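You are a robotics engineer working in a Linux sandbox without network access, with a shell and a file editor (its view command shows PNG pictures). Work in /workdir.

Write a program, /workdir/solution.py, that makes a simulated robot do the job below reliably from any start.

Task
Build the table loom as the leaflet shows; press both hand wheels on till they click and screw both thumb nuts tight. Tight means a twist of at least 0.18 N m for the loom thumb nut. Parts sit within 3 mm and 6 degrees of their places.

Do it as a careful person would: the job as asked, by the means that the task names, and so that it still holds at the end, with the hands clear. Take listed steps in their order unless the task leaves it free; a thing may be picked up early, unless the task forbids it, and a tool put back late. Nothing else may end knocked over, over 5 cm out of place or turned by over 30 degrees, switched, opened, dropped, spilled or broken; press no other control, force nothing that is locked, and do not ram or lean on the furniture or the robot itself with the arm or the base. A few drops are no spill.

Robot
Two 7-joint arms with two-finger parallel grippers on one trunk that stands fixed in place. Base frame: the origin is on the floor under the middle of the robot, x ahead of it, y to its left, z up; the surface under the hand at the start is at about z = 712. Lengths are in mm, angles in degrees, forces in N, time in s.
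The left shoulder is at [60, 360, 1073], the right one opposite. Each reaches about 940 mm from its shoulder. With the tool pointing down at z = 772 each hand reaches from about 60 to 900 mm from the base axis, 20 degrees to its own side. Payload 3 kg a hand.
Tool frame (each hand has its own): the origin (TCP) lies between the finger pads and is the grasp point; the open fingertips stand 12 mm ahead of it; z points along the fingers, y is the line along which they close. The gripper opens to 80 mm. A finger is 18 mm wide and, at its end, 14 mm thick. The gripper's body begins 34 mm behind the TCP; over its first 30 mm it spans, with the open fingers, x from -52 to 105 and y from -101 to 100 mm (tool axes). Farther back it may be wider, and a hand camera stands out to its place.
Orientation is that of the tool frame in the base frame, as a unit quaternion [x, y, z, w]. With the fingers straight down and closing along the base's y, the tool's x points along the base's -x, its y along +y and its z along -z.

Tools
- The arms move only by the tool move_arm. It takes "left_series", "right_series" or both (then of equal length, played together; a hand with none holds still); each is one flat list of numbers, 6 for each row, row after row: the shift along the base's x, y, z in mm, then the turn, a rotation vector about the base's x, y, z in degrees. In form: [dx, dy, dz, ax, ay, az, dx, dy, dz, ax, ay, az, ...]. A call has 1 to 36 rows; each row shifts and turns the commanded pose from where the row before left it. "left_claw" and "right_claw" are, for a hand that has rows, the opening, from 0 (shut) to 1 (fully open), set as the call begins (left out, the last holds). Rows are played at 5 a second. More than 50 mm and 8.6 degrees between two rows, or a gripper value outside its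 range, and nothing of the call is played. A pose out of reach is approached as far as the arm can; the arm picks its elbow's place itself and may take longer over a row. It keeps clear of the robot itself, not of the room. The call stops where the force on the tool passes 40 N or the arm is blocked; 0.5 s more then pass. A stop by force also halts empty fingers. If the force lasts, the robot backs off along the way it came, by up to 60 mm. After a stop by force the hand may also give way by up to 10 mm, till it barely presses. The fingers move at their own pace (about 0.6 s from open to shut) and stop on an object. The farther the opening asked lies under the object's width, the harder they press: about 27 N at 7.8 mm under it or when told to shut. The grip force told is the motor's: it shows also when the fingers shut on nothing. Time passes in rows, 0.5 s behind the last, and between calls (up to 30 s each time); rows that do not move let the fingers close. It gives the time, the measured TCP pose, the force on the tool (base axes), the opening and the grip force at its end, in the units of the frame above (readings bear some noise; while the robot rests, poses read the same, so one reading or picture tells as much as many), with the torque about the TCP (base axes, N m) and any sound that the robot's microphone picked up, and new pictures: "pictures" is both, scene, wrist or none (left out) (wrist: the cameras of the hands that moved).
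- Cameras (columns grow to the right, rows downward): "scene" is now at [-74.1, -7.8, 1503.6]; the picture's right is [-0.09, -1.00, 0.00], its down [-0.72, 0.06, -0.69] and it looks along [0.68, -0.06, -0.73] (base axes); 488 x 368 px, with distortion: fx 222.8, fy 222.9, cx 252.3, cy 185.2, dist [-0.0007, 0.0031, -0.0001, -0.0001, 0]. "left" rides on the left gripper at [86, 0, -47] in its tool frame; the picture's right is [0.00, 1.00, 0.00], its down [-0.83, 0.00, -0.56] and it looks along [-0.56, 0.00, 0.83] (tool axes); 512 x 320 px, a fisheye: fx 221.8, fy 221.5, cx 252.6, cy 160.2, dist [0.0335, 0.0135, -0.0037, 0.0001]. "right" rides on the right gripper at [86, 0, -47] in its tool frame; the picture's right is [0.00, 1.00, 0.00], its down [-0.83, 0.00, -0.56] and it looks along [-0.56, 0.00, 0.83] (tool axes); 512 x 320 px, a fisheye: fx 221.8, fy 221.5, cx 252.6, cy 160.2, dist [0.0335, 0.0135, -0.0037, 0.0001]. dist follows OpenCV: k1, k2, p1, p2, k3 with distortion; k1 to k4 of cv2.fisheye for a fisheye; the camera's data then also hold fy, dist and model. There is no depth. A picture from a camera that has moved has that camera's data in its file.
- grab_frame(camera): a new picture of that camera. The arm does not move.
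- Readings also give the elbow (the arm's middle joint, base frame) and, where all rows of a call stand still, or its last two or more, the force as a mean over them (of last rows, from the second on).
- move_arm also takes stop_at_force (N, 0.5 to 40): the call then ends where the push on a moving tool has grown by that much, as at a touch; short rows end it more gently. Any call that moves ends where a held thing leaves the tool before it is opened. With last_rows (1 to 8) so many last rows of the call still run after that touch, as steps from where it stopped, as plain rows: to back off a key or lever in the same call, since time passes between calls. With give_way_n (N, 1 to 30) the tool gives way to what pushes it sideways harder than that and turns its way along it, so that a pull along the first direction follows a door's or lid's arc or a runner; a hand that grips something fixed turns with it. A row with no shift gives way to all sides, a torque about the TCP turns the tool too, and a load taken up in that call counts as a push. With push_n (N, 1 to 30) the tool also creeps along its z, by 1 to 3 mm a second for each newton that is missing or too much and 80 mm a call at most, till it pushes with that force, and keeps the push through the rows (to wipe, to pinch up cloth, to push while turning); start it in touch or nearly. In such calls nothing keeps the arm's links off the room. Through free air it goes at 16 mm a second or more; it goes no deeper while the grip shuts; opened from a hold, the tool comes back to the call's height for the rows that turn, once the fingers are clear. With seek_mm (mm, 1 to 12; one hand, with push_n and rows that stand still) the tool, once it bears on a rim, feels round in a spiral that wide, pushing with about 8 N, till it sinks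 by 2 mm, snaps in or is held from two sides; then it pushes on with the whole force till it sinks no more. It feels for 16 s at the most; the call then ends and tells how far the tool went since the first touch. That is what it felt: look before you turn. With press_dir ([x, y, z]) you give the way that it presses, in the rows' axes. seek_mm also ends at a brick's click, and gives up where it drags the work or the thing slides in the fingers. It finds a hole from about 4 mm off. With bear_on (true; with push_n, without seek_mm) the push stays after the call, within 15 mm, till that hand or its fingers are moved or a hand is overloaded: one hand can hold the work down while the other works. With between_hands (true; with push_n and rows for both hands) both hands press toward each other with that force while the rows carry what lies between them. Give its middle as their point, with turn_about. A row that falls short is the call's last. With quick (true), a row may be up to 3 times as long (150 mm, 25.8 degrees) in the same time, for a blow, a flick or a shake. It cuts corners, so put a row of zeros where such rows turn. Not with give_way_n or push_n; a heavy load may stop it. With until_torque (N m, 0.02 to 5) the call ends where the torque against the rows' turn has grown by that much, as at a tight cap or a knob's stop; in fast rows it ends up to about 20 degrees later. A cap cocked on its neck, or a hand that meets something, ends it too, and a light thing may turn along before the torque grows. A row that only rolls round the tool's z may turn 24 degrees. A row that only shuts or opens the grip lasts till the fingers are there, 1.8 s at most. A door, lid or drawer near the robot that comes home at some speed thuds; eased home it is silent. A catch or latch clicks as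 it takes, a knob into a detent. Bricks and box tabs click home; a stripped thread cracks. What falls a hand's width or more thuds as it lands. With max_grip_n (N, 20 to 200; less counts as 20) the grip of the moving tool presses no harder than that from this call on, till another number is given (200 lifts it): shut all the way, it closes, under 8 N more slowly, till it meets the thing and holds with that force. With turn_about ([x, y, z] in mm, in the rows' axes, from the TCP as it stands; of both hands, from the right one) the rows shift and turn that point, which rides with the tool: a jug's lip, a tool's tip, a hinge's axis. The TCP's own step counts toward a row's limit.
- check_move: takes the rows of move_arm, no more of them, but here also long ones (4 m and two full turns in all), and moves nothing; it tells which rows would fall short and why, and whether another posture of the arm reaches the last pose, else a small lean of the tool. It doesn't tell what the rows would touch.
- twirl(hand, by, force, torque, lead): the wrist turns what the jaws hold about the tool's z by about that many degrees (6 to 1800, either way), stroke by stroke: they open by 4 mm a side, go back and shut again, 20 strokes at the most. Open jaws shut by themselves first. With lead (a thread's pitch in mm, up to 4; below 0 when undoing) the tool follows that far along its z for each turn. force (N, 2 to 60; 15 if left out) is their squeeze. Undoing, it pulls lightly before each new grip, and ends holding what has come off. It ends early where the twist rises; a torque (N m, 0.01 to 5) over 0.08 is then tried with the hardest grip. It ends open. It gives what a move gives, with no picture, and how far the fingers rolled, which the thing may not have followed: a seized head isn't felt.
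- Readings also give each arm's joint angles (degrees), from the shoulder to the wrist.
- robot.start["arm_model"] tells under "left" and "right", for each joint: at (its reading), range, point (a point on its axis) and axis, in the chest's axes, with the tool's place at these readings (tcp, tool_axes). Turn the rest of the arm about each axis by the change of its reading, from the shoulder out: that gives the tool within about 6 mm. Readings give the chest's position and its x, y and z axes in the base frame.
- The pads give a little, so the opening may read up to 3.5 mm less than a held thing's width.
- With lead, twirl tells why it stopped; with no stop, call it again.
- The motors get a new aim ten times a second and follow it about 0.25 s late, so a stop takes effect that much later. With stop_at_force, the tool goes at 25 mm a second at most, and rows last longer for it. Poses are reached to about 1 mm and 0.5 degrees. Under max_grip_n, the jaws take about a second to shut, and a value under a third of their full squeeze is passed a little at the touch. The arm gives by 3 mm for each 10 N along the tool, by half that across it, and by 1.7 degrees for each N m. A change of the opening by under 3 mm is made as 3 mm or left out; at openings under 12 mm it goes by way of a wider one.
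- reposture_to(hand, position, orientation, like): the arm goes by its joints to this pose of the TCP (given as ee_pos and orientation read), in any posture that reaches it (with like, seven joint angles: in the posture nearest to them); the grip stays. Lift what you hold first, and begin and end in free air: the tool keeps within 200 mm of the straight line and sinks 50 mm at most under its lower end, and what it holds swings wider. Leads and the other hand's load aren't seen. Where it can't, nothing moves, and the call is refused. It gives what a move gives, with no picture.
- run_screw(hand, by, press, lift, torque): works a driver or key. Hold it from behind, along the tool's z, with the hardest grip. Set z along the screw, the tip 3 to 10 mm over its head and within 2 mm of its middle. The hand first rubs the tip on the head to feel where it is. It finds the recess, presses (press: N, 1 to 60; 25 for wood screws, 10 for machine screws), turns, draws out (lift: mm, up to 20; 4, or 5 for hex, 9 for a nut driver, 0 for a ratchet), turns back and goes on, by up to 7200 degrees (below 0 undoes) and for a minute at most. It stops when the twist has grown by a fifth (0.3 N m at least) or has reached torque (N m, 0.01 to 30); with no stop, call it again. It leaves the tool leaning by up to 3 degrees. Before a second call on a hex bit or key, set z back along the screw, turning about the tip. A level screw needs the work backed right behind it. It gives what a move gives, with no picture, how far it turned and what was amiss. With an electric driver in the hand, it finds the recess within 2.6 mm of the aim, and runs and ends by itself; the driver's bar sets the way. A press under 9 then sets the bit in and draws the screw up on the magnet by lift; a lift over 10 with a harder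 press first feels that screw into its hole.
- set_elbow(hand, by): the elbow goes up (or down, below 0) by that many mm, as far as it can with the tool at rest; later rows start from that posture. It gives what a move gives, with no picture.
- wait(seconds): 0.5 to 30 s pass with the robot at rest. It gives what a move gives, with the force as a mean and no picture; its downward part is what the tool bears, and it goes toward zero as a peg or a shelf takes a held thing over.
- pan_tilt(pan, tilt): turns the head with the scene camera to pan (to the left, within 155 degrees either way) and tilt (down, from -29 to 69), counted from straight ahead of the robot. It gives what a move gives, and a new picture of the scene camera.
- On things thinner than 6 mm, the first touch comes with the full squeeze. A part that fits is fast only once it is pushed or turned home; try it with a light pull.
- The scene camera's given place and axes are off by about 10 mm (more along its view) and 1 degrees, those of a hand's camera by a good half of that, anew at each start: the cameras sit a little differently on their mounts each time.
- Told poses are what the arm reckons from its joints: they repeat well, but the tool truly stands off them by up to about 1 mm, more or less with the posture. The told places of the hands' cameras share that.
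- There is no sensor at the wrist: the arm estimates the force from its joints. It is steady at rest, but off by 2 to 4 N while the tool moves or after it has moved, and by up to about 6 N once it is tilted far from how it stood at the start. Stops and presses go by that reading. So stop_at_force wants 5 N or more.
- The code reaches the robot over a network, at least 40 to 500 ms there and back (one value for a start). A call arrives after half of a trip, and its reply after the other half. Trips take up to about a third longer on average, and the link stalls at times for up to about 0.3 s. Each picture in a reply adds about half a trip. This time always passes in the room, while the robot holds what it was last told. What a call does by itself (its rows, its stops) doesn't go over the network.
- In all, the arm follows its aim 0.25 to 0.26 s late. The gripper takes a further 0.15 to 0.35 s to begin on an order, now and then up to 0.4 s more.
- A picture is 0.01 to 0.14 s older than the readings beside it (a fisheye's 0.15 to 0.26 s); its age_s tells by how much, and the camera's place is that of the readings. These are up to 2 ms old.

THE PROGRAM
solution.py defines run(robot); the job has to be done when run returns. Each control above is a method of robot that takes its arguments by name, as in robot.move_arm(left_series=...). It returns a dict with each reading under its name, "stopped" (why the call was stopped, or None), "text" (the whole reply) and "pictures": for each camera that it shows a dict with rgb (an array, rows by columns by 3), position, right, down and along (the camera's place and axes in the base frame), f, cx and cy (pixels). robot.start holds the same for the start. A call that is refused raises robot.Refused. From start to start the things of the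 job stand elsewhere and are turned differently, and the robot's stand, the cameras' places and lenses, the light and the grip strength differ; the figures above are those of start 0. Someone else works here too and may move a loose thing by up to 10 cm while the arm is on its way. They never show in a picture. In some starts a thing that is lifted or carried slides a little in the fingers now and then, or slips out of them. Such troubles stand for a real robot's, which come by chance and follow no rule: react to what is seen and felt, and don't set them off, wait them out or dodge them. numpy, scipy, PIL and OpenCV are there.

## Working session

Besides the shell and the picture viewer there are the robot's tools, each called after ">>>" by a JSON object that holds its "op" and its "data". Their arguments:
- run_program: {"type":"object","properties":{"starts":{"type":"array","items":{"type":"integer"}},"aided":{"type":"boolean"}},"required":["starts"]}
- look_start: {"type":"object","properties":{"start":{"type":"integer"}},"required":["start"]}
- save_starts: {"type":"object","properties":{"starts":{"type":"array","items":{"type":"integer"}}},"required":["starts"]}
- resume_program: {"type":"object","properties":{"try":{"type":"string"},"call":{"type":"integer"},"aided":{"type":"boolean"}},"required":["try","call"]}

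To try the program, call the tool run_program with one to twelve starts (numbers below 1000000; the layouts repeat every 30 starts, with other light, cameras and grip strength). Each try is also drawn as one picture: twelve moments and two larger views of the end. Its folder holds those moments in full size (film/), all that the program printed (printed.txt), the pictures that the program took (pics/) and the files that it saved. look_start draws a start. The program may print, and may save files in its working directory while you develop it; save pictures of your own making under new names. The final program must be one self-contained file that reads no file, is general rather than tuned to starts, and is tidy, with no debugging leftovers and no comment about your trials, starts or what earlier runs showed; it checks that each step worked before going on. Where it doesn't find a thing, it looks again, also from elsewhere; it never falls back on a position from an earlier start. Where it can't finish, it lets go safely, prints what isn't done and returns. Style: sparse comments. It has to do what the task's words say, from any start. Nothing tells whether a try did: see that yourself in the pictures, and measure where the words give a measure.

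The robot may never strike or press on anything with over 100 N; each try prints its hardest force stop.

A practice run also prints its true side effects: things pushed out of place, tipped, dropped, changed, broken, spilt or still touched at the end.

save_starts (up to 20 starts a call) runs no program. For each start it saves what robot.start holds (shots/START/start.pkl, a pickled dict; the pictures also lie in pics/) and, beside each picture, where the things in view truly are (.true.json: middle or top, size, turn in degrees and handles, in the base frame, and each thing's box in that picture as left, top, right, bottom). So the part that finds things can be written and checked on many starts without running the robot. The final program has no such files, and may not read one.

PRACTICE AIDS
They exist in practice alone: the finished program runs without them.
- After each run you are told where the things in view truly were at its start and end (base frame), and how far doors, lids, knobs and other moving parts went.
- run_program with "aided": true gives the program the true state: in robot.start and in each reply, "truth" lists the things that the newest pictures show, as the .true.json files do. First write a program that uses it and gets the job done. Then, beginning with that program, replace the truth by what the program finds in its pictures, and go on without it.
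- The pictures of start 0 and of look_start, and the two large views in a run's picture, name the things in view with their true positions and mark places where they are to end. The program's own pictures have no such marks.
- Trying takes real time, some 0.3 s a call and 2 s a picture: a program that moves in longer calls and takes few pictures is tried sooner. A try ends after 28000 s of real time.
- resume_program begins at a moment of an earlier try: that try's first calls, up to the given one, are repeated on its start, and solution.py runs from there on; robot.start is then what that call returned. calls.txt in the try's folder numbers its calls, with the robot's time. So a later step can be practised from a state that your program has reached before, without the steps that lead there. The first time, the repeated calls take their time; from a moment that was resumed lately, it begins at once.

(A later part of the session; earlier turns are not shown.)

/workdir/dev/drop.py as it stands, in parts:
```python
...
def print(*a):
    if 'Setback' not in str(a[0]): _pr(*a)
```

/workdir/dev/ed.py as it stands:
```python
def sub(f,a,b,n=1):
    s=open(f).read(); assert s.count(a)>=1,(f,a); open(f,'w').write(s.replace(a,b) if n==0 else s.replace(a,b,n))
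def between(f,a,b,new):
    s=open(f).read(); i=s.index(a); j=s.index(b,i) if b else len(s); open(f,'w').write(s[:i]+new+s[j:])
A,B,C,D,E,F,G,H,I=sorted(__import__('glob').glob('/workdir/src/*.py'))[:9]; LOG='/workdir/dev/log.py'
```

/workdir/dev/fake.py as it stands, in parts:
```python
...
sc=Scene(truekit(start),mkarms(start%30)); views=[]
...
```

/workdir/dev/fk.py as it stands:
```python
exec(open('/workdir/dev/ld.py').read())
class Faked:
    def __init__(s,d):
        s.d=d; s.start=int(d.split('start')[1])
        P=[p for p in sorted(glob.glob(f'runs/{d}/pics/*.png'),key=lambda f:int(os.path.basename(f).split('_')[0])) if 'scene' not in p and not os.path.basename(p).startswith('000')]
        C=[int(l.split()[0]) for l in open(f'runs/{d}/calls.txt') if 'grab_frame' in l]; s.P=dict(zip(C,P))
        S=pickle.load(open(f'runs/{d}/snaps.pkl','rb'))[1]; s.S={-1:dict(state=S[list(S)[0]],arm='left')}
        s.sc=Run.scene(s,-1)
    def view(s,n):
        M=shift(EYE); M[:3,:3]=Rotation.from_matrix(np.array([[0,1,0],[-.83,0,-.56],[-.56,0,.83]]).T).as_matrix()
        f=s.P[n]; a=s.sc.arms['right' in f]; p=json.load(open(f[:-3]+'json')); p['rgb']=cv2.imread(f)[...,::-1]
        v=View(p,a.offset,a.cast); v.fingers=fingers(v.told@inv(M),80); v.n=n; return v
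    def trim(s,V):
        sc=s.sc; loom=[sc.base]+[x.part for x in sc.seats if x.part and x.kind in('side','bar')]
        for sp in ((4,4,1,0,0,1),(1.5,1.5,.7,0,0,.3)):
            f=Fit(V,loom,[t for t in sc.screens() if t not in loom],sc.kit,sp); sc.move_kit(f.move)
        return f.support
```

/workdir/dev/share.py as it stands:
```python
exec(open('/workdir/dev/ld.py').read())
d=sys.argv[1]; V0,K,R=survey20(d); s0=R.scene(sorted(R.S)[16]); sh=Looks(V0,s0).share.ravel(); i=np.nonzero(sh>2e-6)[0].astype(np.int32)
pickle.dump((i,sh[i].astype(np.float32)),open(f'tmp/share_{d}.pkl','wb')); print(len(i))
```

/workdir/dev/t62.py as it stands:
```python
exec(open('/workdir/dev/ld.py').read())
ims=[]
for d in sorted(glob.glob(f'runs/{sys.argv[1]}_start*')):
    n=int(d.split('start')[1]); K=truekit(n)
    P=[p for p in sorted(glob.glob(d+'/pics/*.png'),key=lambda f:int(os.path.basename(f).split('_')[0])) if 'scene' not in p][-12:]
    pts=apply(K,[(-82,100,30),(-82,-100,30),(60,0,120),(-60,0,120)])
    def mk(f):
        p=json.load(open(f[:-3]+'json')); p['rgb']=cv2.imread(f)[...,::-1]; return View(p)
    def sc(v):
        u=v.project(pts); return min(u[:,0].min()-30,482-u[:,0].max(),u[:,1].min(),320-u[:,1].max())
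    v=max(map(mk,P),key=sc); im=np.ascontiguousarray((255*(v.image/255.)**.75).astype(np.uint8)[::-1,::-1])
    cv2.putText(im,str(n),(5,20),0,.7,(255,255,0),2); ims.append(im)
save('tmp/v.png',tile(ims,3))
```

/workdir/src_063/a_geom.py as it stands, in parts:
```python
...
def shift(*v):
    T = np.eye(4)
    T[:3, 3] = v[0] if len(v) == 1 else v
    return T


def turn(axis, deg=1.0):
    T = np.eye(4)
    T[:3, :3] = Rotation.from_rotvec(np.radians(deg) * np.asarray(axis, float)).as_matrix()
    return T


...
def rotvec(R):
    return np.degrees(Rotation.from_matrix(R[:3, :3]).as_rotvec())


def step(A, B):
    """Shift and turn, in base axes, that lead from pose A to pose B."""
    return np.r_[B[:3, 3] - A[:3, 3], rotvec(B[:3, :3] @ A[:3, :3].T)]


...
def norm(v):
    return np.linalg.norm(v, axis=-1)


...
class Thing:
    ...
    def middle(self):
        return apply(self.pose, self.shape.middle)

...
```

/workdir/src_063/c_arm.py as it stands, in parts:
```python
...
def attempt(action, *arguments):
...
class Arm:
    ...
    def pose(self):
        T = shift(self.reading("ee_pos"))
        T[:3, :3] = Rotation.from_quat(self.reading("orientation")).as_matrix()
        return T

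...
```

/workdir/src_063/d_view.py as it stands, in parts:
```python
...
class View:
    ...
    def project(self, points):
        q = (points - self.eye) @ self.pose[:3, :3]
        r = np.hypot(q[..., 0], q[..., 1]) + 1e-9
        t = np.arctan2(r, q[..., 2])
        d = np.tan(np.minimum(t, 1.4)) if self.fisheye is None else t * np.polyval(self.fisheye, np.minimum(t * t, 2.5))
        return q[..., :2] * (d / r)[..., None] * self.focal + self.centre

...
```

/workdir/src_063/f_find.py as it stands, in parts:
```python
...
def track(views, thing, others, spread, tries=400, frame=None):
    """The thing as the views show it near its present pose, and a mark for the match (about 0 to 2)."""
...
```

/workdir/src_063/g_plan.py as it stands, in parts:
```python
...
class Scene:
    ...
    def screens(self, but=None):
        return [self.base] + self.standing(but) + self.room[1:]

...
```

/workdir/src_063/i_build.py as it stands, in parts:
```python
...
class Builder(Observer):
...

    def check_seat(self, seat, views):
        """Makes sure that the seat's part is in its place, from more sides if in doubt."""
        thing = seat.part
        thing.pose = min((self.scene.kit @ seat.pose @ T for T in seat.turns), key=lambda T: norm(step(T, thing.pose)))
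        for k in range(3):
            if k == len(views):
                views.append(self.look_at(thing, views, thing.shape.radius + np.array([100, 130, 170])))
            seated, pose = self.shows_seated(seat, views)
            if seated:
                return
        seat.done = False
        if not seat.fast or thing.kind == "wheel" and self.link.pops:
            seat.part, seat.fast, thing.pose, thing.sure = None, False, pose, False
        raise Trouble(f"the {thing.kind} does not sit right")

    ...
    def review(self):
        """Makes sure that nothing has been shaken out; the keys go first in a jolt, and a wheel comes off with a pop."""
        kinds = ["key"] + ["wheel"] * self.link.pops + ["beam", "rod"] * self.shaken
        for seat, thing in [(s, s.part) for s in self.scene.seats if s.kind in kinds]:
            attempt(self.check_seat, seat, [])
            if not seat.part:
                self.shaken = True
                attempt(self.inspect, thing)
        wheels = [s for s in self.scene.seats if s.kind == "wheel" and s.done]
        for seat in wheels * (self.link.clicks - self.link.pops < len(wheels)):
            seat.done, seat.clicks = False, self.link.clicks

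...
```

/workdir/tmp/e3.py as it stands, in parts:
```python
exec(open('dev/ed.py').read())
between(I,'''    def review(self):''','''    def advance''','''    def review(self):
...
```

```bash
cd /workdir && export OMP_NUM_THREADS=1 OPENBLAS_NUM_THREADS=1; time python3 dev/fake.py 063_start287 640 18 2>&1 | tail -3; cat > dev/t72.py <<'EOF'
exec(open('/workdir/dev/fk.py').read())
F=Faked('063_start287'); sc=F.sc
print([s.kind for s in sc.seats])
V={n:F.view(n) for n in (629,631,640,644,648,652,654)}
print(F.trim([V[640],V[631],V[629]]))
for seat in [s for s in sc.seats if s.kind=='key']:
    thing=seat.part; print('key',seat.pose[:3,3])
    for ns in ([644],[648],[652],[654],[652,654],[640],[640,652],[640,652,654],[640,644],[640,648]):
        views=[V[n] for n in ns]
        u=[v.project(thing.middle[None])[0] for v in views]
        if not all(30<x[0]<482 and 20<x[1]<300 for x in u): continue
        others=sc.screens(thing)
        frame,play=shift(thing.middle)@turn(rotvec(sc.kit)),np.array([1,.7,.7])
        (_,mark),(seen,rival)=(track(views,thing,others,k*np.r_[play,np.full(3,30/thing.shape.radius)],800,frame) for k in (1,4))
        miss=step(thing.pose,seen.pose)
        print(' ',ns,'dist',[int(norm(v.eye-thing.middle)) for v in views],'mark %.2f rival %.2f'%(mark,rival),np.round(miss,1))
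EOF
time python3 dev/t72.py
```

```text
8 0.5408841338264154 [ 715.19 -109.    733.11]
8 0.6531047846734994 [ 715.08 -110.79  732.87]
['side', 'side', 'beam', 'beam', 'key', 'key', 'key', 'key', 'wheel', 'wheel', 'rod', 'rod', 'blue heddle', 'yellow heddle', 'bar', 'nut', 'nut', 'shuttle']
0.4707364823700829
key [ 60. 100.  51.]
  [644] dist [107] mark 1.34 rival 1.37 [-0.3 -0.3  0.  -0.4 -1.8 -0.6]
  [648] dist [189] mark 1.21 rival 1.20 [-0.  -0.1  0.1 -0.6  0.7 -0.2]
  [652] dist [267] mark 0.00 rival 0.00 [ 0. -0.  0.  0.  0.  0.]
  [654] dist [291] mark 0.00 rival 0.00 [ 0. -0.  0.  0.  0.  0.]
  [652, 654] dist [267, 291] mark 0.00 rival 0.00 [ 0. -0.  0.  0.  0.  0.]
  [640] dist [223] mark 1.26 rival 1.26 [ 0.2  0.1  0.   0.  -1.3  0.6]
  [640, 652] dist [223, 267] mark 1.26 rival 1.28 [ 0.2  0.1  0.   0.1 -1.4  0.9]
  [640, 652, 654] dist [223, 267, 291] mark 1.26 rival 1.28 [ 0.2  0.1  0.   0.1 -1.4  0.9]
  [640, 644] dist [223, 107] mark 1.28 rival 1.31 [-0.1 -0.2  0.  -0.1 -1.9 -0.4]
  [640, 648] dist [223, 189] mark 1.22 rival 1.21 [-0.1 -0.1  0.2 -0.4 -0.   0.2]
key [-60. 100.  51.]
  [648] dist [107] mark 1.27 rival 1.30 [ 1.2  1.1 -1.3 -0.7  2.7 -0.1]
  [652] dist [294] mark 0.00 rival 0.00 [ 0. -0.  0.  0.  0.  0.]
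  [654] dist [266] mark 0.00 rival 0.00 [ 0. -0.  0.  0.  0.  0.]
  [652, 654] dist [294, 266] mark 0.00 rival 0.00 [ 0. -0.  0.  0.  0.  0.]
  [640] dist [179] mark 1.74 rival 1.68 [ 0.7  0.5  0.1 -1.6  0.4 -1.7]
  [640, 652] dist [179, 294] mark 1.74 rival 1.68 [ 0.7  0.5  0.1 -1.6  0.4 -1.7]
  [640, 652, 654] dist [179, 294, 266] mark 1.74 rival 1.68 [ 0.7  0.5  0.1 -1.6  0.4 -1.7]
  [640, 648] dist [179, 107] mark 1.44 rival 1.41 [ 0.7  0.6 -0.1 -1.6  0.1 -1.1]
key [  60. -100.   51.]
  [652] dist [108] mark 1.50 rival 1.55 [ 0.8 -1.3  0.9  3.5 -2.1 -1.4]
  [654] dist [160] mark 0.67 rival 1.23 [ 1.4 -0.5  2.9 14.2 -1.4 -2.1]
  [652, 654] dist [108, 160] mark 0.96 rival 1.34 [ 0.6 -0.9  3.5 14.9 -1.5 -1.1]
  [640] dist [223] mark 0.67 rival 1.17 [ 1.7 -3.4  2.9 12.1 -2.7 -2.2]
  [640, 652] dist [223, 108] mark 1.08 rival 1.37 [ 0.5 -2.3  4.  12.8 -1.4 -1. ]
  [640, 652, 654] dist [223, 108, 160] mark 0.87 rival 1.19 [ 0.1 -1.7  3.8 14.8 -0.2  0. ]
key [ -60. -100.   51.]
  [652] dist [163] mark 1.19 rival 1.23 [ 0.5  1.2 -1.   0.  -2.3  0. ]
  [654] dist [107] mark 1.65 rival 1.70 [ 0.3  2.  -0.5 -0.8  0.2  0.1]
  [652, 654] dist [163, 107] mark 1.30 rival 1.33 [ 0.7  1.8 -0.7  1.4 -1.7 -0.8]
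  [640] dist [178] mark 1.25 rival 1.29 [ 1.   0.6 -1.2  1.9 -1.2  0.5]
  [640, 652] dist [178, 163] mark 1.22 rival 1.22 [ 1.1  0.9 -0.5  0.4 -1.8  0.2]
  [640, 652, 654] dist [178, 163, 107] mark 1.24 rival 1.26 [ 0.9  1.5 -0.4  1.1 -2.3 -0.6]
real	0m15.370s
user	0m14.931s
sys	0m0.289s

real	0m2.601s
user	0m2.470s
sys	0m0.089s
```

```bash
cd /workdir && export OMP_NUM_THREADS=1 OPENBLAS_NUM_THREADS=1; cat mk.py; ls src dev/*harn* 2>/dev/null; cat src/z*.py 2>/dev/null | head -80; sed -n 636,646p runs/063_start287/calls.txt; python3 - <<'EOF'
exec(open('dev/ed.py').read())
sub(I,'''    def check_seat(self, seat, views):
        """Makes sure that the seat's part is in its place, from more sides if in doubt."""''','''    def check_seat(self, seat, views, sides=1):
        """Makes sure that the seat's part is in its place, from so many sides and from more if in doubt."""''')
sub(I,'''            if seated:
                return
        seat.done = False''','''            if seated and len(views) >= sides:
                return
        seat.done = False''')
sub(I,'''            attempt(self.check_seat, seat, [])
            if not seat.part:''','''            attempt(self.check_seat, seat, [], 2 if seat.kind == "key" else 1)
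            if not seat.part:''')
EOF
diff -r src src_063
```

```text
# python3 mk.py [final] [stop=word] [resume=run:call] [extra=file]
import sys,glob,pickle,base64
a=dict((x+'=').split('=')[:2] for x in sys.argv[1:])
s='\n'.join(open(f).read() for f in sorted(glob.glob('/workdir/src/*.py')))
if 'final' not in a:
    R=None
    if 'resume' in a:
        d,n=a['resume'].split(':'); st=pickle.load(open(f'/workdir/runs/{d}/snaps.pkl','rb'))[1]
        import os,numpy as np
        fn=f'/workdir/tmp/share_{d}.pkl'
        if not os.path.exists(fn): os.system(f'python3 /workdir/dev/share.py {d}')
        st[int(n)]['share']=pickle.load(open(fn,'rb'))
        R=base64.b64encode(pickle.dumps((int(n),st[int(n)]))).decode()
    s+='\nSTOP=%r\nRESUME=%r\nPOPS=%s\n'%(a.get('stop'),R,a.get('pops',0))+open('/workdir/dev/am.py').read()+open('/workdir/dev/log.py').read()
    if 'extra' in a: s+=open(a['extra']).read()
open('/workdir/solution.py','w').write(s); compile(s,'s','exec')
src:
a_geom.py
b_parts.py
c_arm.py
d_view.py
e_fit.py
f_find.py
g_plan.py
h_look.py
i_build.py
636 1139.1 s move_arm
637 1140.2 s move_arm
638 1141.8 s move_arm
639 1143.4 s move_arm
640 1143.4 s grab_frame
641 1144.7 s move_arm
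642 1146.2 s move_arm
643 1147.5 s move_arm
644 1147.6 s grab_frame
645 1148.8 s move_arm
646 1151.0 s move_arm
diff -r src/i_build.py src_063/i_build.py
217,218c217,218
<     def check_seat(self, seat, views, sides=1):
<         """Makes sure that the seat's part is in its place, from so many sides and from more if in doubt."""
---
>     def check_seat(self, seat, views):
>         """Makes sure that the seat's part is in its place, from more sides if in doubt."""
225c225
<             if seated and len(views) >= sides:
---
>             if seated:
414c414
<             attempt(self.check_seat, seat, [], 2 if seat.kind == "key" else 1)
---
>             attempt(self.check_seat, seat, [])
```

```bash
cd /workdir && export OMP_NUM_THREADS=1 OPENBLAS_NUM_THREADS=1; cat dev/log.py; python3 mk.py resume=063_start287:640 && echo built
```

```text
# ================================================================ dev harness
import pickle, time, traceback
np.set_printoptions(precision=1,suppress=True,linewidth=200,sign=' ')
class D: n=0; cap=1300; watch=None; truth={}; now=[]; snaps=[]; B=None; depth=0; f=None; quiet=0; states={}
def log(*a):
    if D.f is None: D.f=open('log.txt','w')
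    D.f.write('%4d %6.1f '%(D.n,D.B.link.state['time'] if D.B else 0)+' '*D.depth+' '.join(str(x) for x in a)+'\n'); D.f.flush()
def f1(v): return '['+' '.join('%.1f'%x for x in np.ravel(v))+']'
def kitp(p): return f1(apply(inv(D.B.scene.kit),p))
def terr(th):
    nm={'wheel':'hand wheel'}.get(th.kind,th.kind)
    T=[t for t in D.now if nm in t['name']]
    if not T: return ''
    t=min(T,key=lambda t:norm(t['centre']-th.middle))
    return 'TRUE err'+f1(th.middle-t['centre'])+' yaw %.1f/%d tilt %.1f/%d'%(heading(th.pose[:3,0])%180,t['yaw']%180,angle(th.pose[:3,2],Z),t['tilt'])
_call=Link.call
def call(self,control,**k):
    D.n+=1
    if D.n>D.cap: print('CAP'); raise KeyboardInterrupt
    W=D.watch is not None and control=='move_arm' and 0.4<k.get('left_claw',k.get('right_claw',0))<0.45
    if W: k['pictures']='scene'
    r=_call(self,control,**k)
    if W:
        out=[]
        for t in r.get('truth') or []:
            c=np.array(t['centre'])-D.B.scene.kit[:3,3].round(); key=(t['name'].replace(' heddle','').split()[-1],c[0]>20,int(c[1]>40)-int(c[1]<-40)); o=D.watch.get(key,(c,t['tilt'])); D.watch[key]=o
            if 'nut' not in key[0] and (np.abs(c-o[0]).max()>1.5 or abs(t['tilt']-o[1])>3): out.append('%s%s t%d'%(key[0],c.astype(int).tolist(),t['tilt'])); D.watch[key]=c,t['tilt']
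        h='left' if 'left_series' in k else 'right'
        if out: log('watch','claw' if h+'_claw' in k else 'stroke' if 'until_torque' in k else 'move','w',r[h+'_width'],'F',f1(r[h+'_wrist_force']),*out)
    if control=='grab_frame': D.now=r.get('truth') or []
    extra=[l for l in r.get('text','').split('\n') if l and not l.startswith(('time','left_','right_','chest','head','left joint','right joint','stops so far','picture','truth'))]
    if control!='grab_frame':
        h=k.get('hand') or ('left' if 'left_series' in k else 'right')
        if extra or 'stop_at_force' in k or D.verbose:
            log('.',control,h[0],f1(r[h+'_ee_pos']),'F',f1(r[h+'_wrist_force']),'T',r[h+'_ft_torque'][2],'w',r[h+'_width'],' | '.join(extra).replace("the force on the tool changed by as much as was asked; the commanded pose now lies on the row's line, as far along as the tool got",'touch')[:260])
    return r
Link.call=call; D.verbose=False
def state():
    B=D.B; s=B.scene
    return dict(kit=s.kit,parts=[(t.kind,t.pose,t.sure,t.handled) for t in s.parts],room=[(t.kind,t.pose,t.shape.pieces) for t in s.room],
        seats=[(s.parts.index(x.part) if x.part else None,x.done,x.pose.copy()) for x in s.seats],lost=[(t.kind,t.pose) for t in s.lost],
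        arms=[(a.offset,a.cast,s.parts.index(a.load) if a.load else None,a.hold,a.pose,a.width) for a in B.arms])
def restore(B,S):
    s=B.scene; s.move_kit(S['kit']@inv(s.kit)); s.parts=[]
    for k,p,su,h in S['parts']: t=Thing(k,np.array(p)); t.sure=su; t.handled=h; s.parts.append(t)
    s.room=[Thing(k,p,Shape(pc,500 if k=='table' else 50)) for k,p,pc in S['room']]; s.lost=[Thing(*x) for x in S['lost']]
    for x,(i,d,p) in zip(s.seats,S['seats']): x.part=None if i is None else s.parts[i]; x.done=d; x.pose=p; x.fast=d and x.kind in('wheel','nut'); B.link.clicks+=x.fast and x.kind=='wheel'
    for a,(o,c,l,h,_,w) in zip(B.arms,S['arms']): a.offset=o; a.cast=c; a.load=None if l is None else s.parts[l]; a.hold=a.first_hold=h; a.gripped=w
_snap=Arm.snap
def snap(self):
    v=_snap(self); v.n=D.n; D.snaps.append(dict(n=D.n,arm=self.name,truth=D.now,state=state())); return v
Arm.snap=snap
def show(x):
    if isinstance(x,Thing): return x.kind+kitp(x.middle)
    if isinstance(x,Arm): return x.name
    if isinstance(x,Move): return 'move'
    if isinstance(x,View): return 'v%d'%x.n
    if isinstance(x,np.ndarray): return f1(x[:3,3]) if x.shape==(4,4) else f1(x)
    if isinstance(x,list): return '('+','.join(show(y) for y in x[:4])+')'
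    if isinstance(x,float): return '%.2f'%x
    return str(x)
def wrap(cls,name,before=True,after=None,verbose=False):
    f=getattr(cls,name,None)
    if f is None: return
    def g(self,*a,**k):
        if before: log(name,*[show(x) for x in a],*(['%s=%s'%(q,show(x)) for q,x in k.items()]))
        D.depth+=1; v=D.verbose; D.verbose=v or verbose
        try: r=f(self,*a,**k)
        finally: D.depth-=1; D.verbose=v
        if after: log(name,'->',after(self,r,*a))
        return r
    setattr(cls,name,g)
def descr(sc,m,th,*a):
    if not m: return 'NONE'
    A=th.pose@m.reach; B=sc.kit@m.goal@m.hold; c=m.arm.chain
    return '%s c%.1f w%d o%d pick(l%d y%d m%d) put(l%d y%d m%d) hold%s %s'%(m.arm.name[0],m.cost,m.width,m.opening,leaning(A),c.split(A)[1],c.solve([A])[1][0],leaning(B),c.split(B)[1],c.solve([B])[1][0],f1(m.hold[:3,3]),m.seat or ('PASS' if m.handover else 'stage',m.goal[:3,3].round().tolist(),round(angle(m.goal[:3,2],Z))))
for n in 'survey search hand_over grasp put slide_heddles straighten carry review set_down jiggle slide'.split(): wrap(Builder,n)
wrap(Builder,'press',verbose=True); wrap(Builder,'tighten'); wrap(Builder,'screw',after=lambda s,r,a,seat,*x:seat.done,verbose=True)
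wrap(Builder,'inspect',after=lambda s,r,t,*a:show(t)+' up'+f1(t.pose[2,:3])+terr(t))
wrap(Builder,'lower',False,lambda s,r,a,g,e,x:str(r)+' miss'+f1(step(g,a.pose@inv(a.hold)))+('' if r else ' !!'))
wrap(Builder,'shows_seated',False,lambda s,r,*a:str(r[0])+('' if r[0] else ' !!'))
wrap(Builder,'thread',after=lambda s,r,*a:'caught !!' if r else 'free',before=False); wrap(Builder,'hook',after=lambda s,r,*a:'touched !!' if r else 'free',before=False)
_ti=Builder.tighten
def tighten(self,seat):
    D.watch={} if 'truth' in self.link.state else None
    try: return _ti(self,seat)
    finally: D.watch=None; log('turned',seat.turned)
Builder.tighten=tighten
_ms=Arm.misses
def misses(self,goal):
    r=_ms(self,goal)
    if r and norm(step(self.aim,goal))<1: log('!! misses',self.name,f1(step(goal,self.pose)),f1(self.reading('joint angles')))
    return r
Arm.misses=misses
wrap(Builder,'adopt',False,lambda s,r,f,l:str(r)+' '+' '.join('%.2f'%m+show(t) for m,t in sorted(f,key=lambda f:-f[0])[:4]))
_tu=tumbled
def tumbled(kind,spot,views,*a):
    D.quiet+=1
    try: r=_tu(kind,spot,views,*a)
    finally: D.quiet-=1
    m,t=max(r,key=lambda f:f[0]); log('tumbled',show(views),show(t),'mark %.2f'%m,'up',f1(t.pose[2,:3]),terr(t)); return r
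wrap(Scene,'plan',False,descr)
_un=Builder.unwind
def unwind(self,arm):
    q=arm.reading('joint angles'); p=arm.chain.solve([arm.pose])[0][0]
    if np.abs(q-p).max()>45 or arm.cramped: log('wound',arm.name,arm.cramped,q.round().tolist(),p.round().tolist())
    return _un(self,arm)
Builder.unwind=unwind
_g=Builder.gauge
def gauge(self,arm,near):
    D.quiet+=1; D.marks=[]; h=arm.hold
    try: r=_g(self,arm,near)
    finally: D.quiet-=1
    log('gauge',arm.load.kind,'v%d'%D.n,'marks',' '.join('%.2f'%m for m in D.marks),f1(step(inv(h),inv(arm.hold))),'' if r else 'MOVED','SLID'*bool(arm.slid),terr(arm.load.at(arm.pose@inv(arm.hold))))
    return r
Builder.gauge=gauge; D.marks=[]
_hi=home_in
def home_in(views,thing,others):
    D.quiet+=1
    try: r=_hi(views,thing,others)
    finally: D.quiet-=1
    if r[0]>.55: log('home_in',show(views),show(thing),show(r[1]),'mark %.2f'%r[0],terr(r[1]))
    return r
_adv=Builder.advance
def advance(self,seat):
    log('=====',seat,'cpu %.0f'%time.process_time()); D.states[D.n]=state()
    if STOP and STOP in str(seat): raise KeyboardInterrupt
    return _adv(self,seat)
Builder.advance=advance
_tr=Trouble.__init__
def tinit(self,*a): _tr(self,*a); log('!! TROUBLE',*a)
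Trouble.__init__=tinit
_track=track
def track(views,thing,others,spread,tries=400,frame=None):
    r=_track(views,thing,others,spread,tries,frame)
    D.marks.append(r[1])
    if not D.quiet:
        F=shift(thing.middle) if frame is None else frame
        log('track',thing.kind,show(views),'mark %.2f'%r[1],f1(step(np.eye(4),inv(F)@r[0].pose@inv(thing.pose)@F)),terr(r[0]))
    return r
_ident=identify
def identify(kind,spot,views,*a,**k):
    D.quiet+=1
    try: r=_ident(kind,spot,views,*a,**k)
    finally: D.quiet-=1
    if r: log('identify',show(views),show(r[0][1]),'mark %.2f rival %.2f'%(r[0][0],max([m for m,t in r if not alike(t,r[0][1])],default=0)),'up',f1(r[0][1].pose[2,:3]))
    return r
_mk=Scene.move_kit
def move_kit(self,move):
    K=self.kit; _mk(self,move)
    if D.B: log('kit',f1(self.kit[:3,3]),'yaw %.2f'%heading(self.kit[:3,0]),'by',f1(step(K,self.kit)[:3]))
Scene.move_kit=move_kit
_init=Builder.__init__
def init(self,robot):
    if RESUME: robot.start.setdefault('arm_model',AM)
    _init(self,robot); D.B=self
    if RESUME:
        import base64
        D.n,S=pickle.loads(base64.b64decode(RESUME)); restore(self,S); self.survey=lambda:None; self.link.pops=POPS
        self.looks=Looks([],self.scene); i,v=S['share']; self.looks.share.ravel()[i]=v
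Builder.__init__=init
_run=run
def run(robot):
    try: _run(robot)
    except KeyboardInterrupt: pass
    except Exception: log(traceback.format_exc()); print(traceback.format_exc()[-600:])
    finally:
        log('END cpu %.0f'%time.process_time()); pickle.dump((D.snaps,D.states),open('snaps.pkl','wb'))
wrap(Builder,'drag',verbose=True)
built
```

>>> {"op": "resume_program", "data": {"try": "063_start287", "call": 640}}

```text
start 287: the program ran to its end; ended at 1283 s after 95 calls; force stops 0; side effects: none; picture: runs/064_start287/film.png
truly, at the start (base frame, mm): loom side middle [665.0, 235.0, 784.0], turned 0.0 degrees; loom side middle [665.0, 175.0, 784.0], turned 0.0 degrees; loom beam middle [727.0, -285.0, 731.0], turned -90.0 degrees; loom rod middle [735.0, -405.0, 726.0], turned -90.0 degrees; blue heddle middle [740.0, 115.0, 757.0], turned -90.0 degrees; loom beam middle [727.0, -345.0, 731.0], turned -90.0 degrees; loom rod middle [735.0, -455.0, 726.0], turned -90.0 degrees; yellow heddle middle [740.0, 60.0, 757.0], turned -90.0 degrees; bearing key middle [704.0, 284.0, 725.0], turned -134.0 degrees; bearing key middle [501.0, 175.0, 725.0], turned 29.0 degrees; bearing key middle [593.0, 30.0, 731.0], turned -10.0 degrees; bearing key middle [514.0, 133.0, 731.0], turned -101.0 degrees; loom top bar middle [543.0, -80.0, 731.0], turned 0.0 degrees; loom shuttle middle [511.0, -313.0, 726.0], turned 93.0 degrees; loom hand wheel middle [580.0, -284.0, 738.0], turned -90.0 degrees; loom thumb nut middle [582.0, -225.0, 724.0], turned -32.0 degrees
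truly, at the end (base frame, mm): loom side middle [777.0, -110.0, 788.0], turned 90.0 degrees; loom side middle [657.0, -111.0, 788.0], turned 90.0 degrees; loom beam middle [711.0, -10.0, 762.0], turned -90.0 degrees; loom rod middle [718.0, -48.0, 774.0], turned -90.0 degrees; blue heddle middle [718.0, -94.0, 791.0], turned -90.0 degrees; loom beam middle [711.0, -210.0, 762.0], turned -90.0 degrees; loom rod middle [718.0, -172.0, 774.0], turned -90.0 degrees; yellow heddle middle [718.0, -126.0, 791.0], turned -90.0 degrees; bearing key middle [777.0, -10.0, 783.0], turned 90.0 degrees; bearing key middle [658.0, -10.0, 783.0], turned 90.0 degrees; bearing key middle [777.0, -210.0, 783.0], turned -90.0 degrees; bearing key middle [658.0, -210.0, 783.0], turned -90.0 degrees; loom top bar middle [716.0, -111.0, 839.0], turned -90.0 degrees; loom shuttle middle [718.0, -111.0, 847.0], turned -89.0 degrees; loom hand wheel middle [637.0, -10.0, 762.0], turned -90.0 degrees; loom thumb nut middle [777.0, -110.0, 850.0], turned -51.0 degrees
Setback: the key does not sit right.
The loom is built.
```

```bash
cd /workdir && python3 mk.py final && diff solution.py solution_063.py; cp solution.py solution_065.py; rm -rf src_065; cp -r src src_065; grep -c "dev harness\|pickle\|open(" solution.py; grep -n "shows_seated\|look_at\|review\|TROUBLE\|track key" runs/064_start287/log.txt | cut -c1-130 | head -70; ls -ld --time-style=full-iso runs/063_start284 runs/063_start295 runs/062_start274 | cut -c30-
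```

```text
1916,1917c1916,1917
<     def check_seat(self, seat, views, sides=1):
<         """Makes sure that the seat's part is in its place, from so many sides and from more if in doubt."""
---
>     def check_seat(self, seat, views):
>         """Makes sure that the seat's part is in its place, from more sides if in doubt."""
1924c1924
<             if seated and len(views) >= sides:
---
>             if seated:
2113c2113
<             attempt(self.check_seat, seat, [], 2 if seat.kind == "key" else 1)
---
>             attempt(self.check_seat, seat, [])
0
6: 642 1145.2 shows_seated -> True
7: 642 1145.2 review
9: 645 1148.2   track key (v645) mark 1.41 [-0.2 -0.5 -0.3 -0.1 0.8 -0.1] 
10: 645 1148.2   track key (v645) mark 1.42 [-0.0 -0.6 -0.5 -0.7 1.4 -0.6] 
11: 645 1148.2  shows_seated -> True
13: 649 1155.1   track key (v645,v649) mark 1.23 [0.3 -1.3 0.1 0.1 0.9 -0.2] 
14: 649 1155.1   track key (v645,v649) mark 1.23 [0.2 -1.5 0.1 -0.5 1.3 -0.5] 
15: 649 1155.1  shows_seated -> True
17: 651 1156.9   track key (v651) mark 1.35 [0.7 0.2 -0.1 -0.8 -0.0 0.2] 
18: 651 1156.9   track key (v651) mark 1.36 [0.6 0.5 -0.8 -1.3 -2.2 -0.7] 
19: 651 1156.9  shows_seated -> True
21: 653 1160.8   track key (v651,v653) mark 1.14 [0.5 0.5 -0.2 -0.3 -0.9 -0.5] 
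22: 653 1160.8   track key (v651,v653) mark 1.14 [0.5 0.6 -0.2 -0.1 -1.7 -0.2] 
23: 653 1160.8  shows_seated -> True
25: 657 1167.0   track key (v657) mark 1.36 [0.9 -0.6 -0.6 0.4 0.2 -0.9] 
26: 657 1167.0   track key (v657) mark 1.52 [0.6 -2.4 1.5 3.4 -0.8 -1.5] 
27: 657 1167.0  shows_seated -> False !!
29: 661 1174.1   track key (v657,v661) mark 0.97 [0.6 -1.4 0.2 0.2 -0.9 -1.5] 
30: 661 1174.1   track key (v657,v661) mark 1.19 [0.2 -3.2 3.8 1.4 0.3 -1.4] 
31: 661 1174.1  shows_seated -> False !!
33: 663 1181.8   track key (v657,v661,v663) mark 0.66 [1.5 -1.5 0.9 0.6 -0.9 -1.4] 
34: 663 1181.8   track key (v657,v661,v663) mark 0.99 [1.1 -3.8 5.2 1.0 -0.0 -1.0] 
35: 663 1181.8  shows_seated -> False !!
36: 663 1181.8  !! TROUBLE the key does not sit right
39: 665 1183.8   track key (v665) mark 1.18 [-0.5 -0.6 0.0 3.9 -1.5 6.4] 
41: 667 1187.7   track key (v665,v667) mark 1.21 [-0.8 -0.3 0.1 3.7 -0.1 1.7] 
45: 669 1190.5   track key (v669) mark 1.72 [0.4 -0.1 -0.0 -0.6 -0.4 -0.7] 
46: 669 1190.5   track key (v669) mark 1.72 [0.8 -0.2 -0.1 -1.1 -2.7 -1.6] 
47: 669 1190.5  shows_seated -> True
49: 673 1197.6   track key (v669,v673) mark 1.31 [0.2 0.7 0.2 -1.5 0.2 -0.2] 
50: 673 1197.6   track key (v669,v673) mark 1.30 [0.2 0.6 0.2 -2.2 0.3 -0.4] 
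51: 673 1197.6  shows_seated -> True
57: 675 1203.2   track key (v675) mark 1.39 [0.5 -0.2 -0.1 0.0 0.2 -3.8] 
69: 689 1219.2   track key (v689) mark 1.61 [0.5 -0.2 -0.1 -0.2 -0.7 -0.3] 
70: 689 1219.2   track key (v689) mark 1.63 [0.8 -0.6 -0.1 -1.2 -2.0 -1.0] 
71: 689 1219.2  shows_seated -> True
72: 689 1219.2 review
76: 693 1223.7  shows_seated -> True
80: 697 1227.8  shows_seated -> True
82: 701 1232.8   track key (v701) mark 1.30 [0.2 -0.4 -0.1 0.5 0.3 0.1] 
83: 701 1232.8   track key (v701) mark 1.51 [-0.3 0.9 -1.5 4.5 -2.8 -1.8] 
84: 701 1232.8  shows_seated -> False !!
86: 705 1240.2   track key (v701,v705) mark 1.24 [0.3 0.1 -0.5 0.5 0.9 -0.1] 
87: 705 1240.2   track key (v701,v705) mark 1.20 [0.4 0.2 -0.5 1.0 -1.1 0.3] 
88: 705 1240.2  shows_seated -> True
90: 709 1244.1   track key (v709) mark 1.41 [0.2 0.2 0.1 -0.2 -0.4 -0.6] 
91: 709 1244.1   track key (v709) mark 1.42 [0.3 0.1 -0.0 -0.9 -0.7 -1.3] 
92: 709 1244.1  shows_seated -> True
94: 713 1250.8   track key (v709,v713) mark 1.20 [1.2 -0.5 0.9 0.1 0.2 -0.3] 
95: 713 1250.8   track key (v709,v713) mark 1.20 [1.2 -0.5 1.0 -0.1 0.1 -0.4] 
96: 713 1250.8  shows_seated -> True
98: 717 1255.7   track key (v717) mark 1.43 [0.2 -0.2 -0.3 -0.2 -0.7 -0.1] 
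99: 717 1255.7   track key (v717) mark 1.46 [0.0 0.2 -1.1 -0.3 -2.2 -0.1] 
100: 717 1255.7  shows_seated -> True
102: 721 1262.7   track key (v717,v721) mark 1.38 [0.1 -0.0 0.3 -0.3 -0.6 -0.2] 
103: 721 1262.7   track key (v717,v721) mark 1.38 [0.2 -0.0 0.3 -0.6 -1.0 -0.3] 
104: 721 1262.7  shows_seated -> True
106: 723 1264.5   track key (v723) mark 1.40 [0.3 0.3 -0.0 -0.1 -0.3 -0.3] 
107: 723 1264.5   track key (v723) mark 1.46 [0.4 0.3 -0.1 -0.3 -0.4 -0.4] 
108: 723 1264.5  shows_seated -> True
110: 725 1268.4   track key (v723,v725) mark 1.24 [0.4 -0.0 -0.0 0.0 0.3 -0.0] 
111: 725 1268.4   track key (v723,v725) mark 1.24 [0.4 -0.0 -0.0 0.0 0.4 -0.1] 
112: 725 1268.4  shows_seated -> True
116: 729 1275.2  shows_seated -> True
120: 733 1279.2  shows_seated -> True
 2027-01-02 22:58:52.046723528 +0000 runs/062_start274
 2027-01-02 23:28:45.902789092 +0000 runs/063_start284
 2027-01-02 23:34:00.930800606 +0000 runs/063_start295
```

>>> {"op": "run_program", "data": {"starts": [296]}}

```text
start 296: the program ran to its end; ended at 1631 s after 857 calls; force stops 0; side effects: none; picture: runs/065_start296/film.png
truly, at the start (base frame, mm): loom side middle [665.0, 235.0, 784.0], turned 0.0 degrees; loom side middle [665.0, 175.0, 784.0], turned 0.0 degrees; loom beam middle [727.0, -285.0, 731.0], turned -90.0 degrees; loom rod middle [735.0, -405.0, 726.0], turned -90.0 degrees; blue heddle middle [740.0, 115.0, 757.0], turned -90.0 degrees; loom beam middle [727.0, -345.0, 731.0], turned -90.0 degrees; loom rod middle [735.0, -455.0, 726.0], turned -90.0 degrees; yellow heddle middle [740.0, 60.0, 757.0], turned -90.0 degrees; bearing key middle [601.0, -68.0, 731.0], turned -116.0 degrees; bearing key middle [602.0, -9.0, 731.0], turned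 149.0 degrees; bearing key middle [561.0, 36.0, 731.0], turned 142.0 degrees; bearing key middle [512.0, 118.0, 731.0], turned -163.0 degrees; loom top bar middle [543.0, -80.0, 731.0], turned 0.0 degrees; loom shuttle middle [575.0, -210.0, 726.0], turned -90.0 degrees; loom hand wheel middle [580.0, -284.0, 738.0], turned -90.0 degrees; loom thumb nut middle [613.0, -488.0, 724.0], turned 101.0 degrees
truly, at the end (base frame, mm): loom side middle [777.0, -109.0, 788.0], turned 90.0 degrees; loom side middle [657.0, -109.0, 788.0], turned 90.0 degrees; loom beam middle [709.0, -8.0, 762.0], turned -90.0 degrees; loom rod middle [716.0, -48.0, 774.0], turned 90.0 degrees; blue heddle middle [718.0, -93.0, 791.0], turned -90.0 degrees; loom beam middle [708.0, -209.0, 762.0], turned -90.0 degrees; loom rod middle [717.0, -171.0, 774.0], turned -90.0 degrees; yellow heddle middle [717.0, -125.0, 791.0], turned -90.0 degrees; bearing key middle [777.0, -9.0, 783.0], turned -90.0 degrees; bearing key middle [776.0, -209.0, 783.0], turned -90.0 degrees; bearing key middle [657.0, -9.0, 783.0], turned 90.0 degrees; bearing key middle [656.0, -209.0, 783.0], turned 90.0 degrees; loom top bar middle [717.0, -109.0, 839.0], turned 90.0 degrees; loom shuttle middle [718.0, -108.0, 847.0], turned -90.0 degrees; loom hand wheel middle [635.0, -8.0, 762.0], turned -90.0 degrees; loom thumb nut middle [657.0, -109.0, 850.0], turned 140.0 degrees
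Setback: lost the wheel.
The far nut bore 0.41 N m after 5.97 turns.
The near nut bore 0.52 N m after 6.00 turns.
Setback: the key does not sit right.
Setback: lost the key.
The loom is built.
```

```bash
cd /workdir && export OMP_NUM_THREADS=1 OPENBLAS_NUM_THREADS=1; cmp solution.py runs/065_start296/solution.py && echo same; python3 dev/t62.py 065
```

```text
same
```

View /workdir/tmp/v.png

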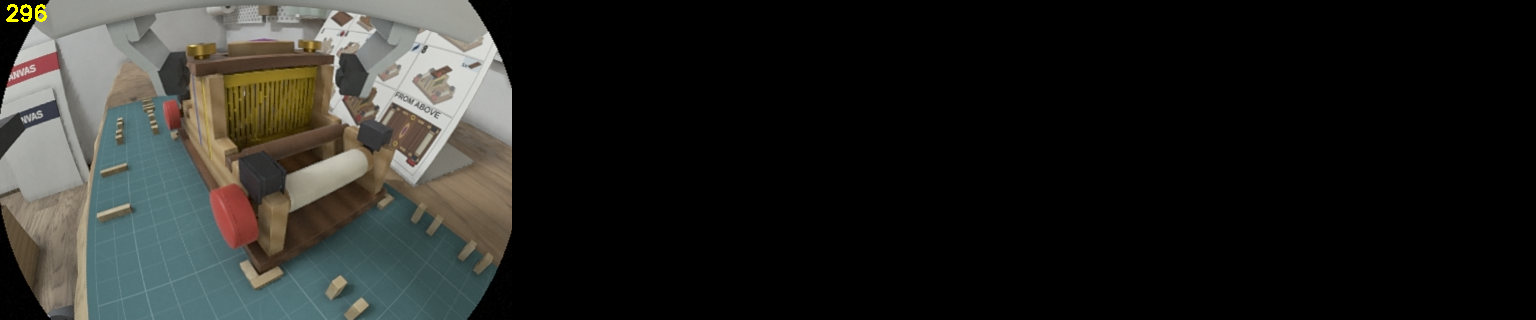

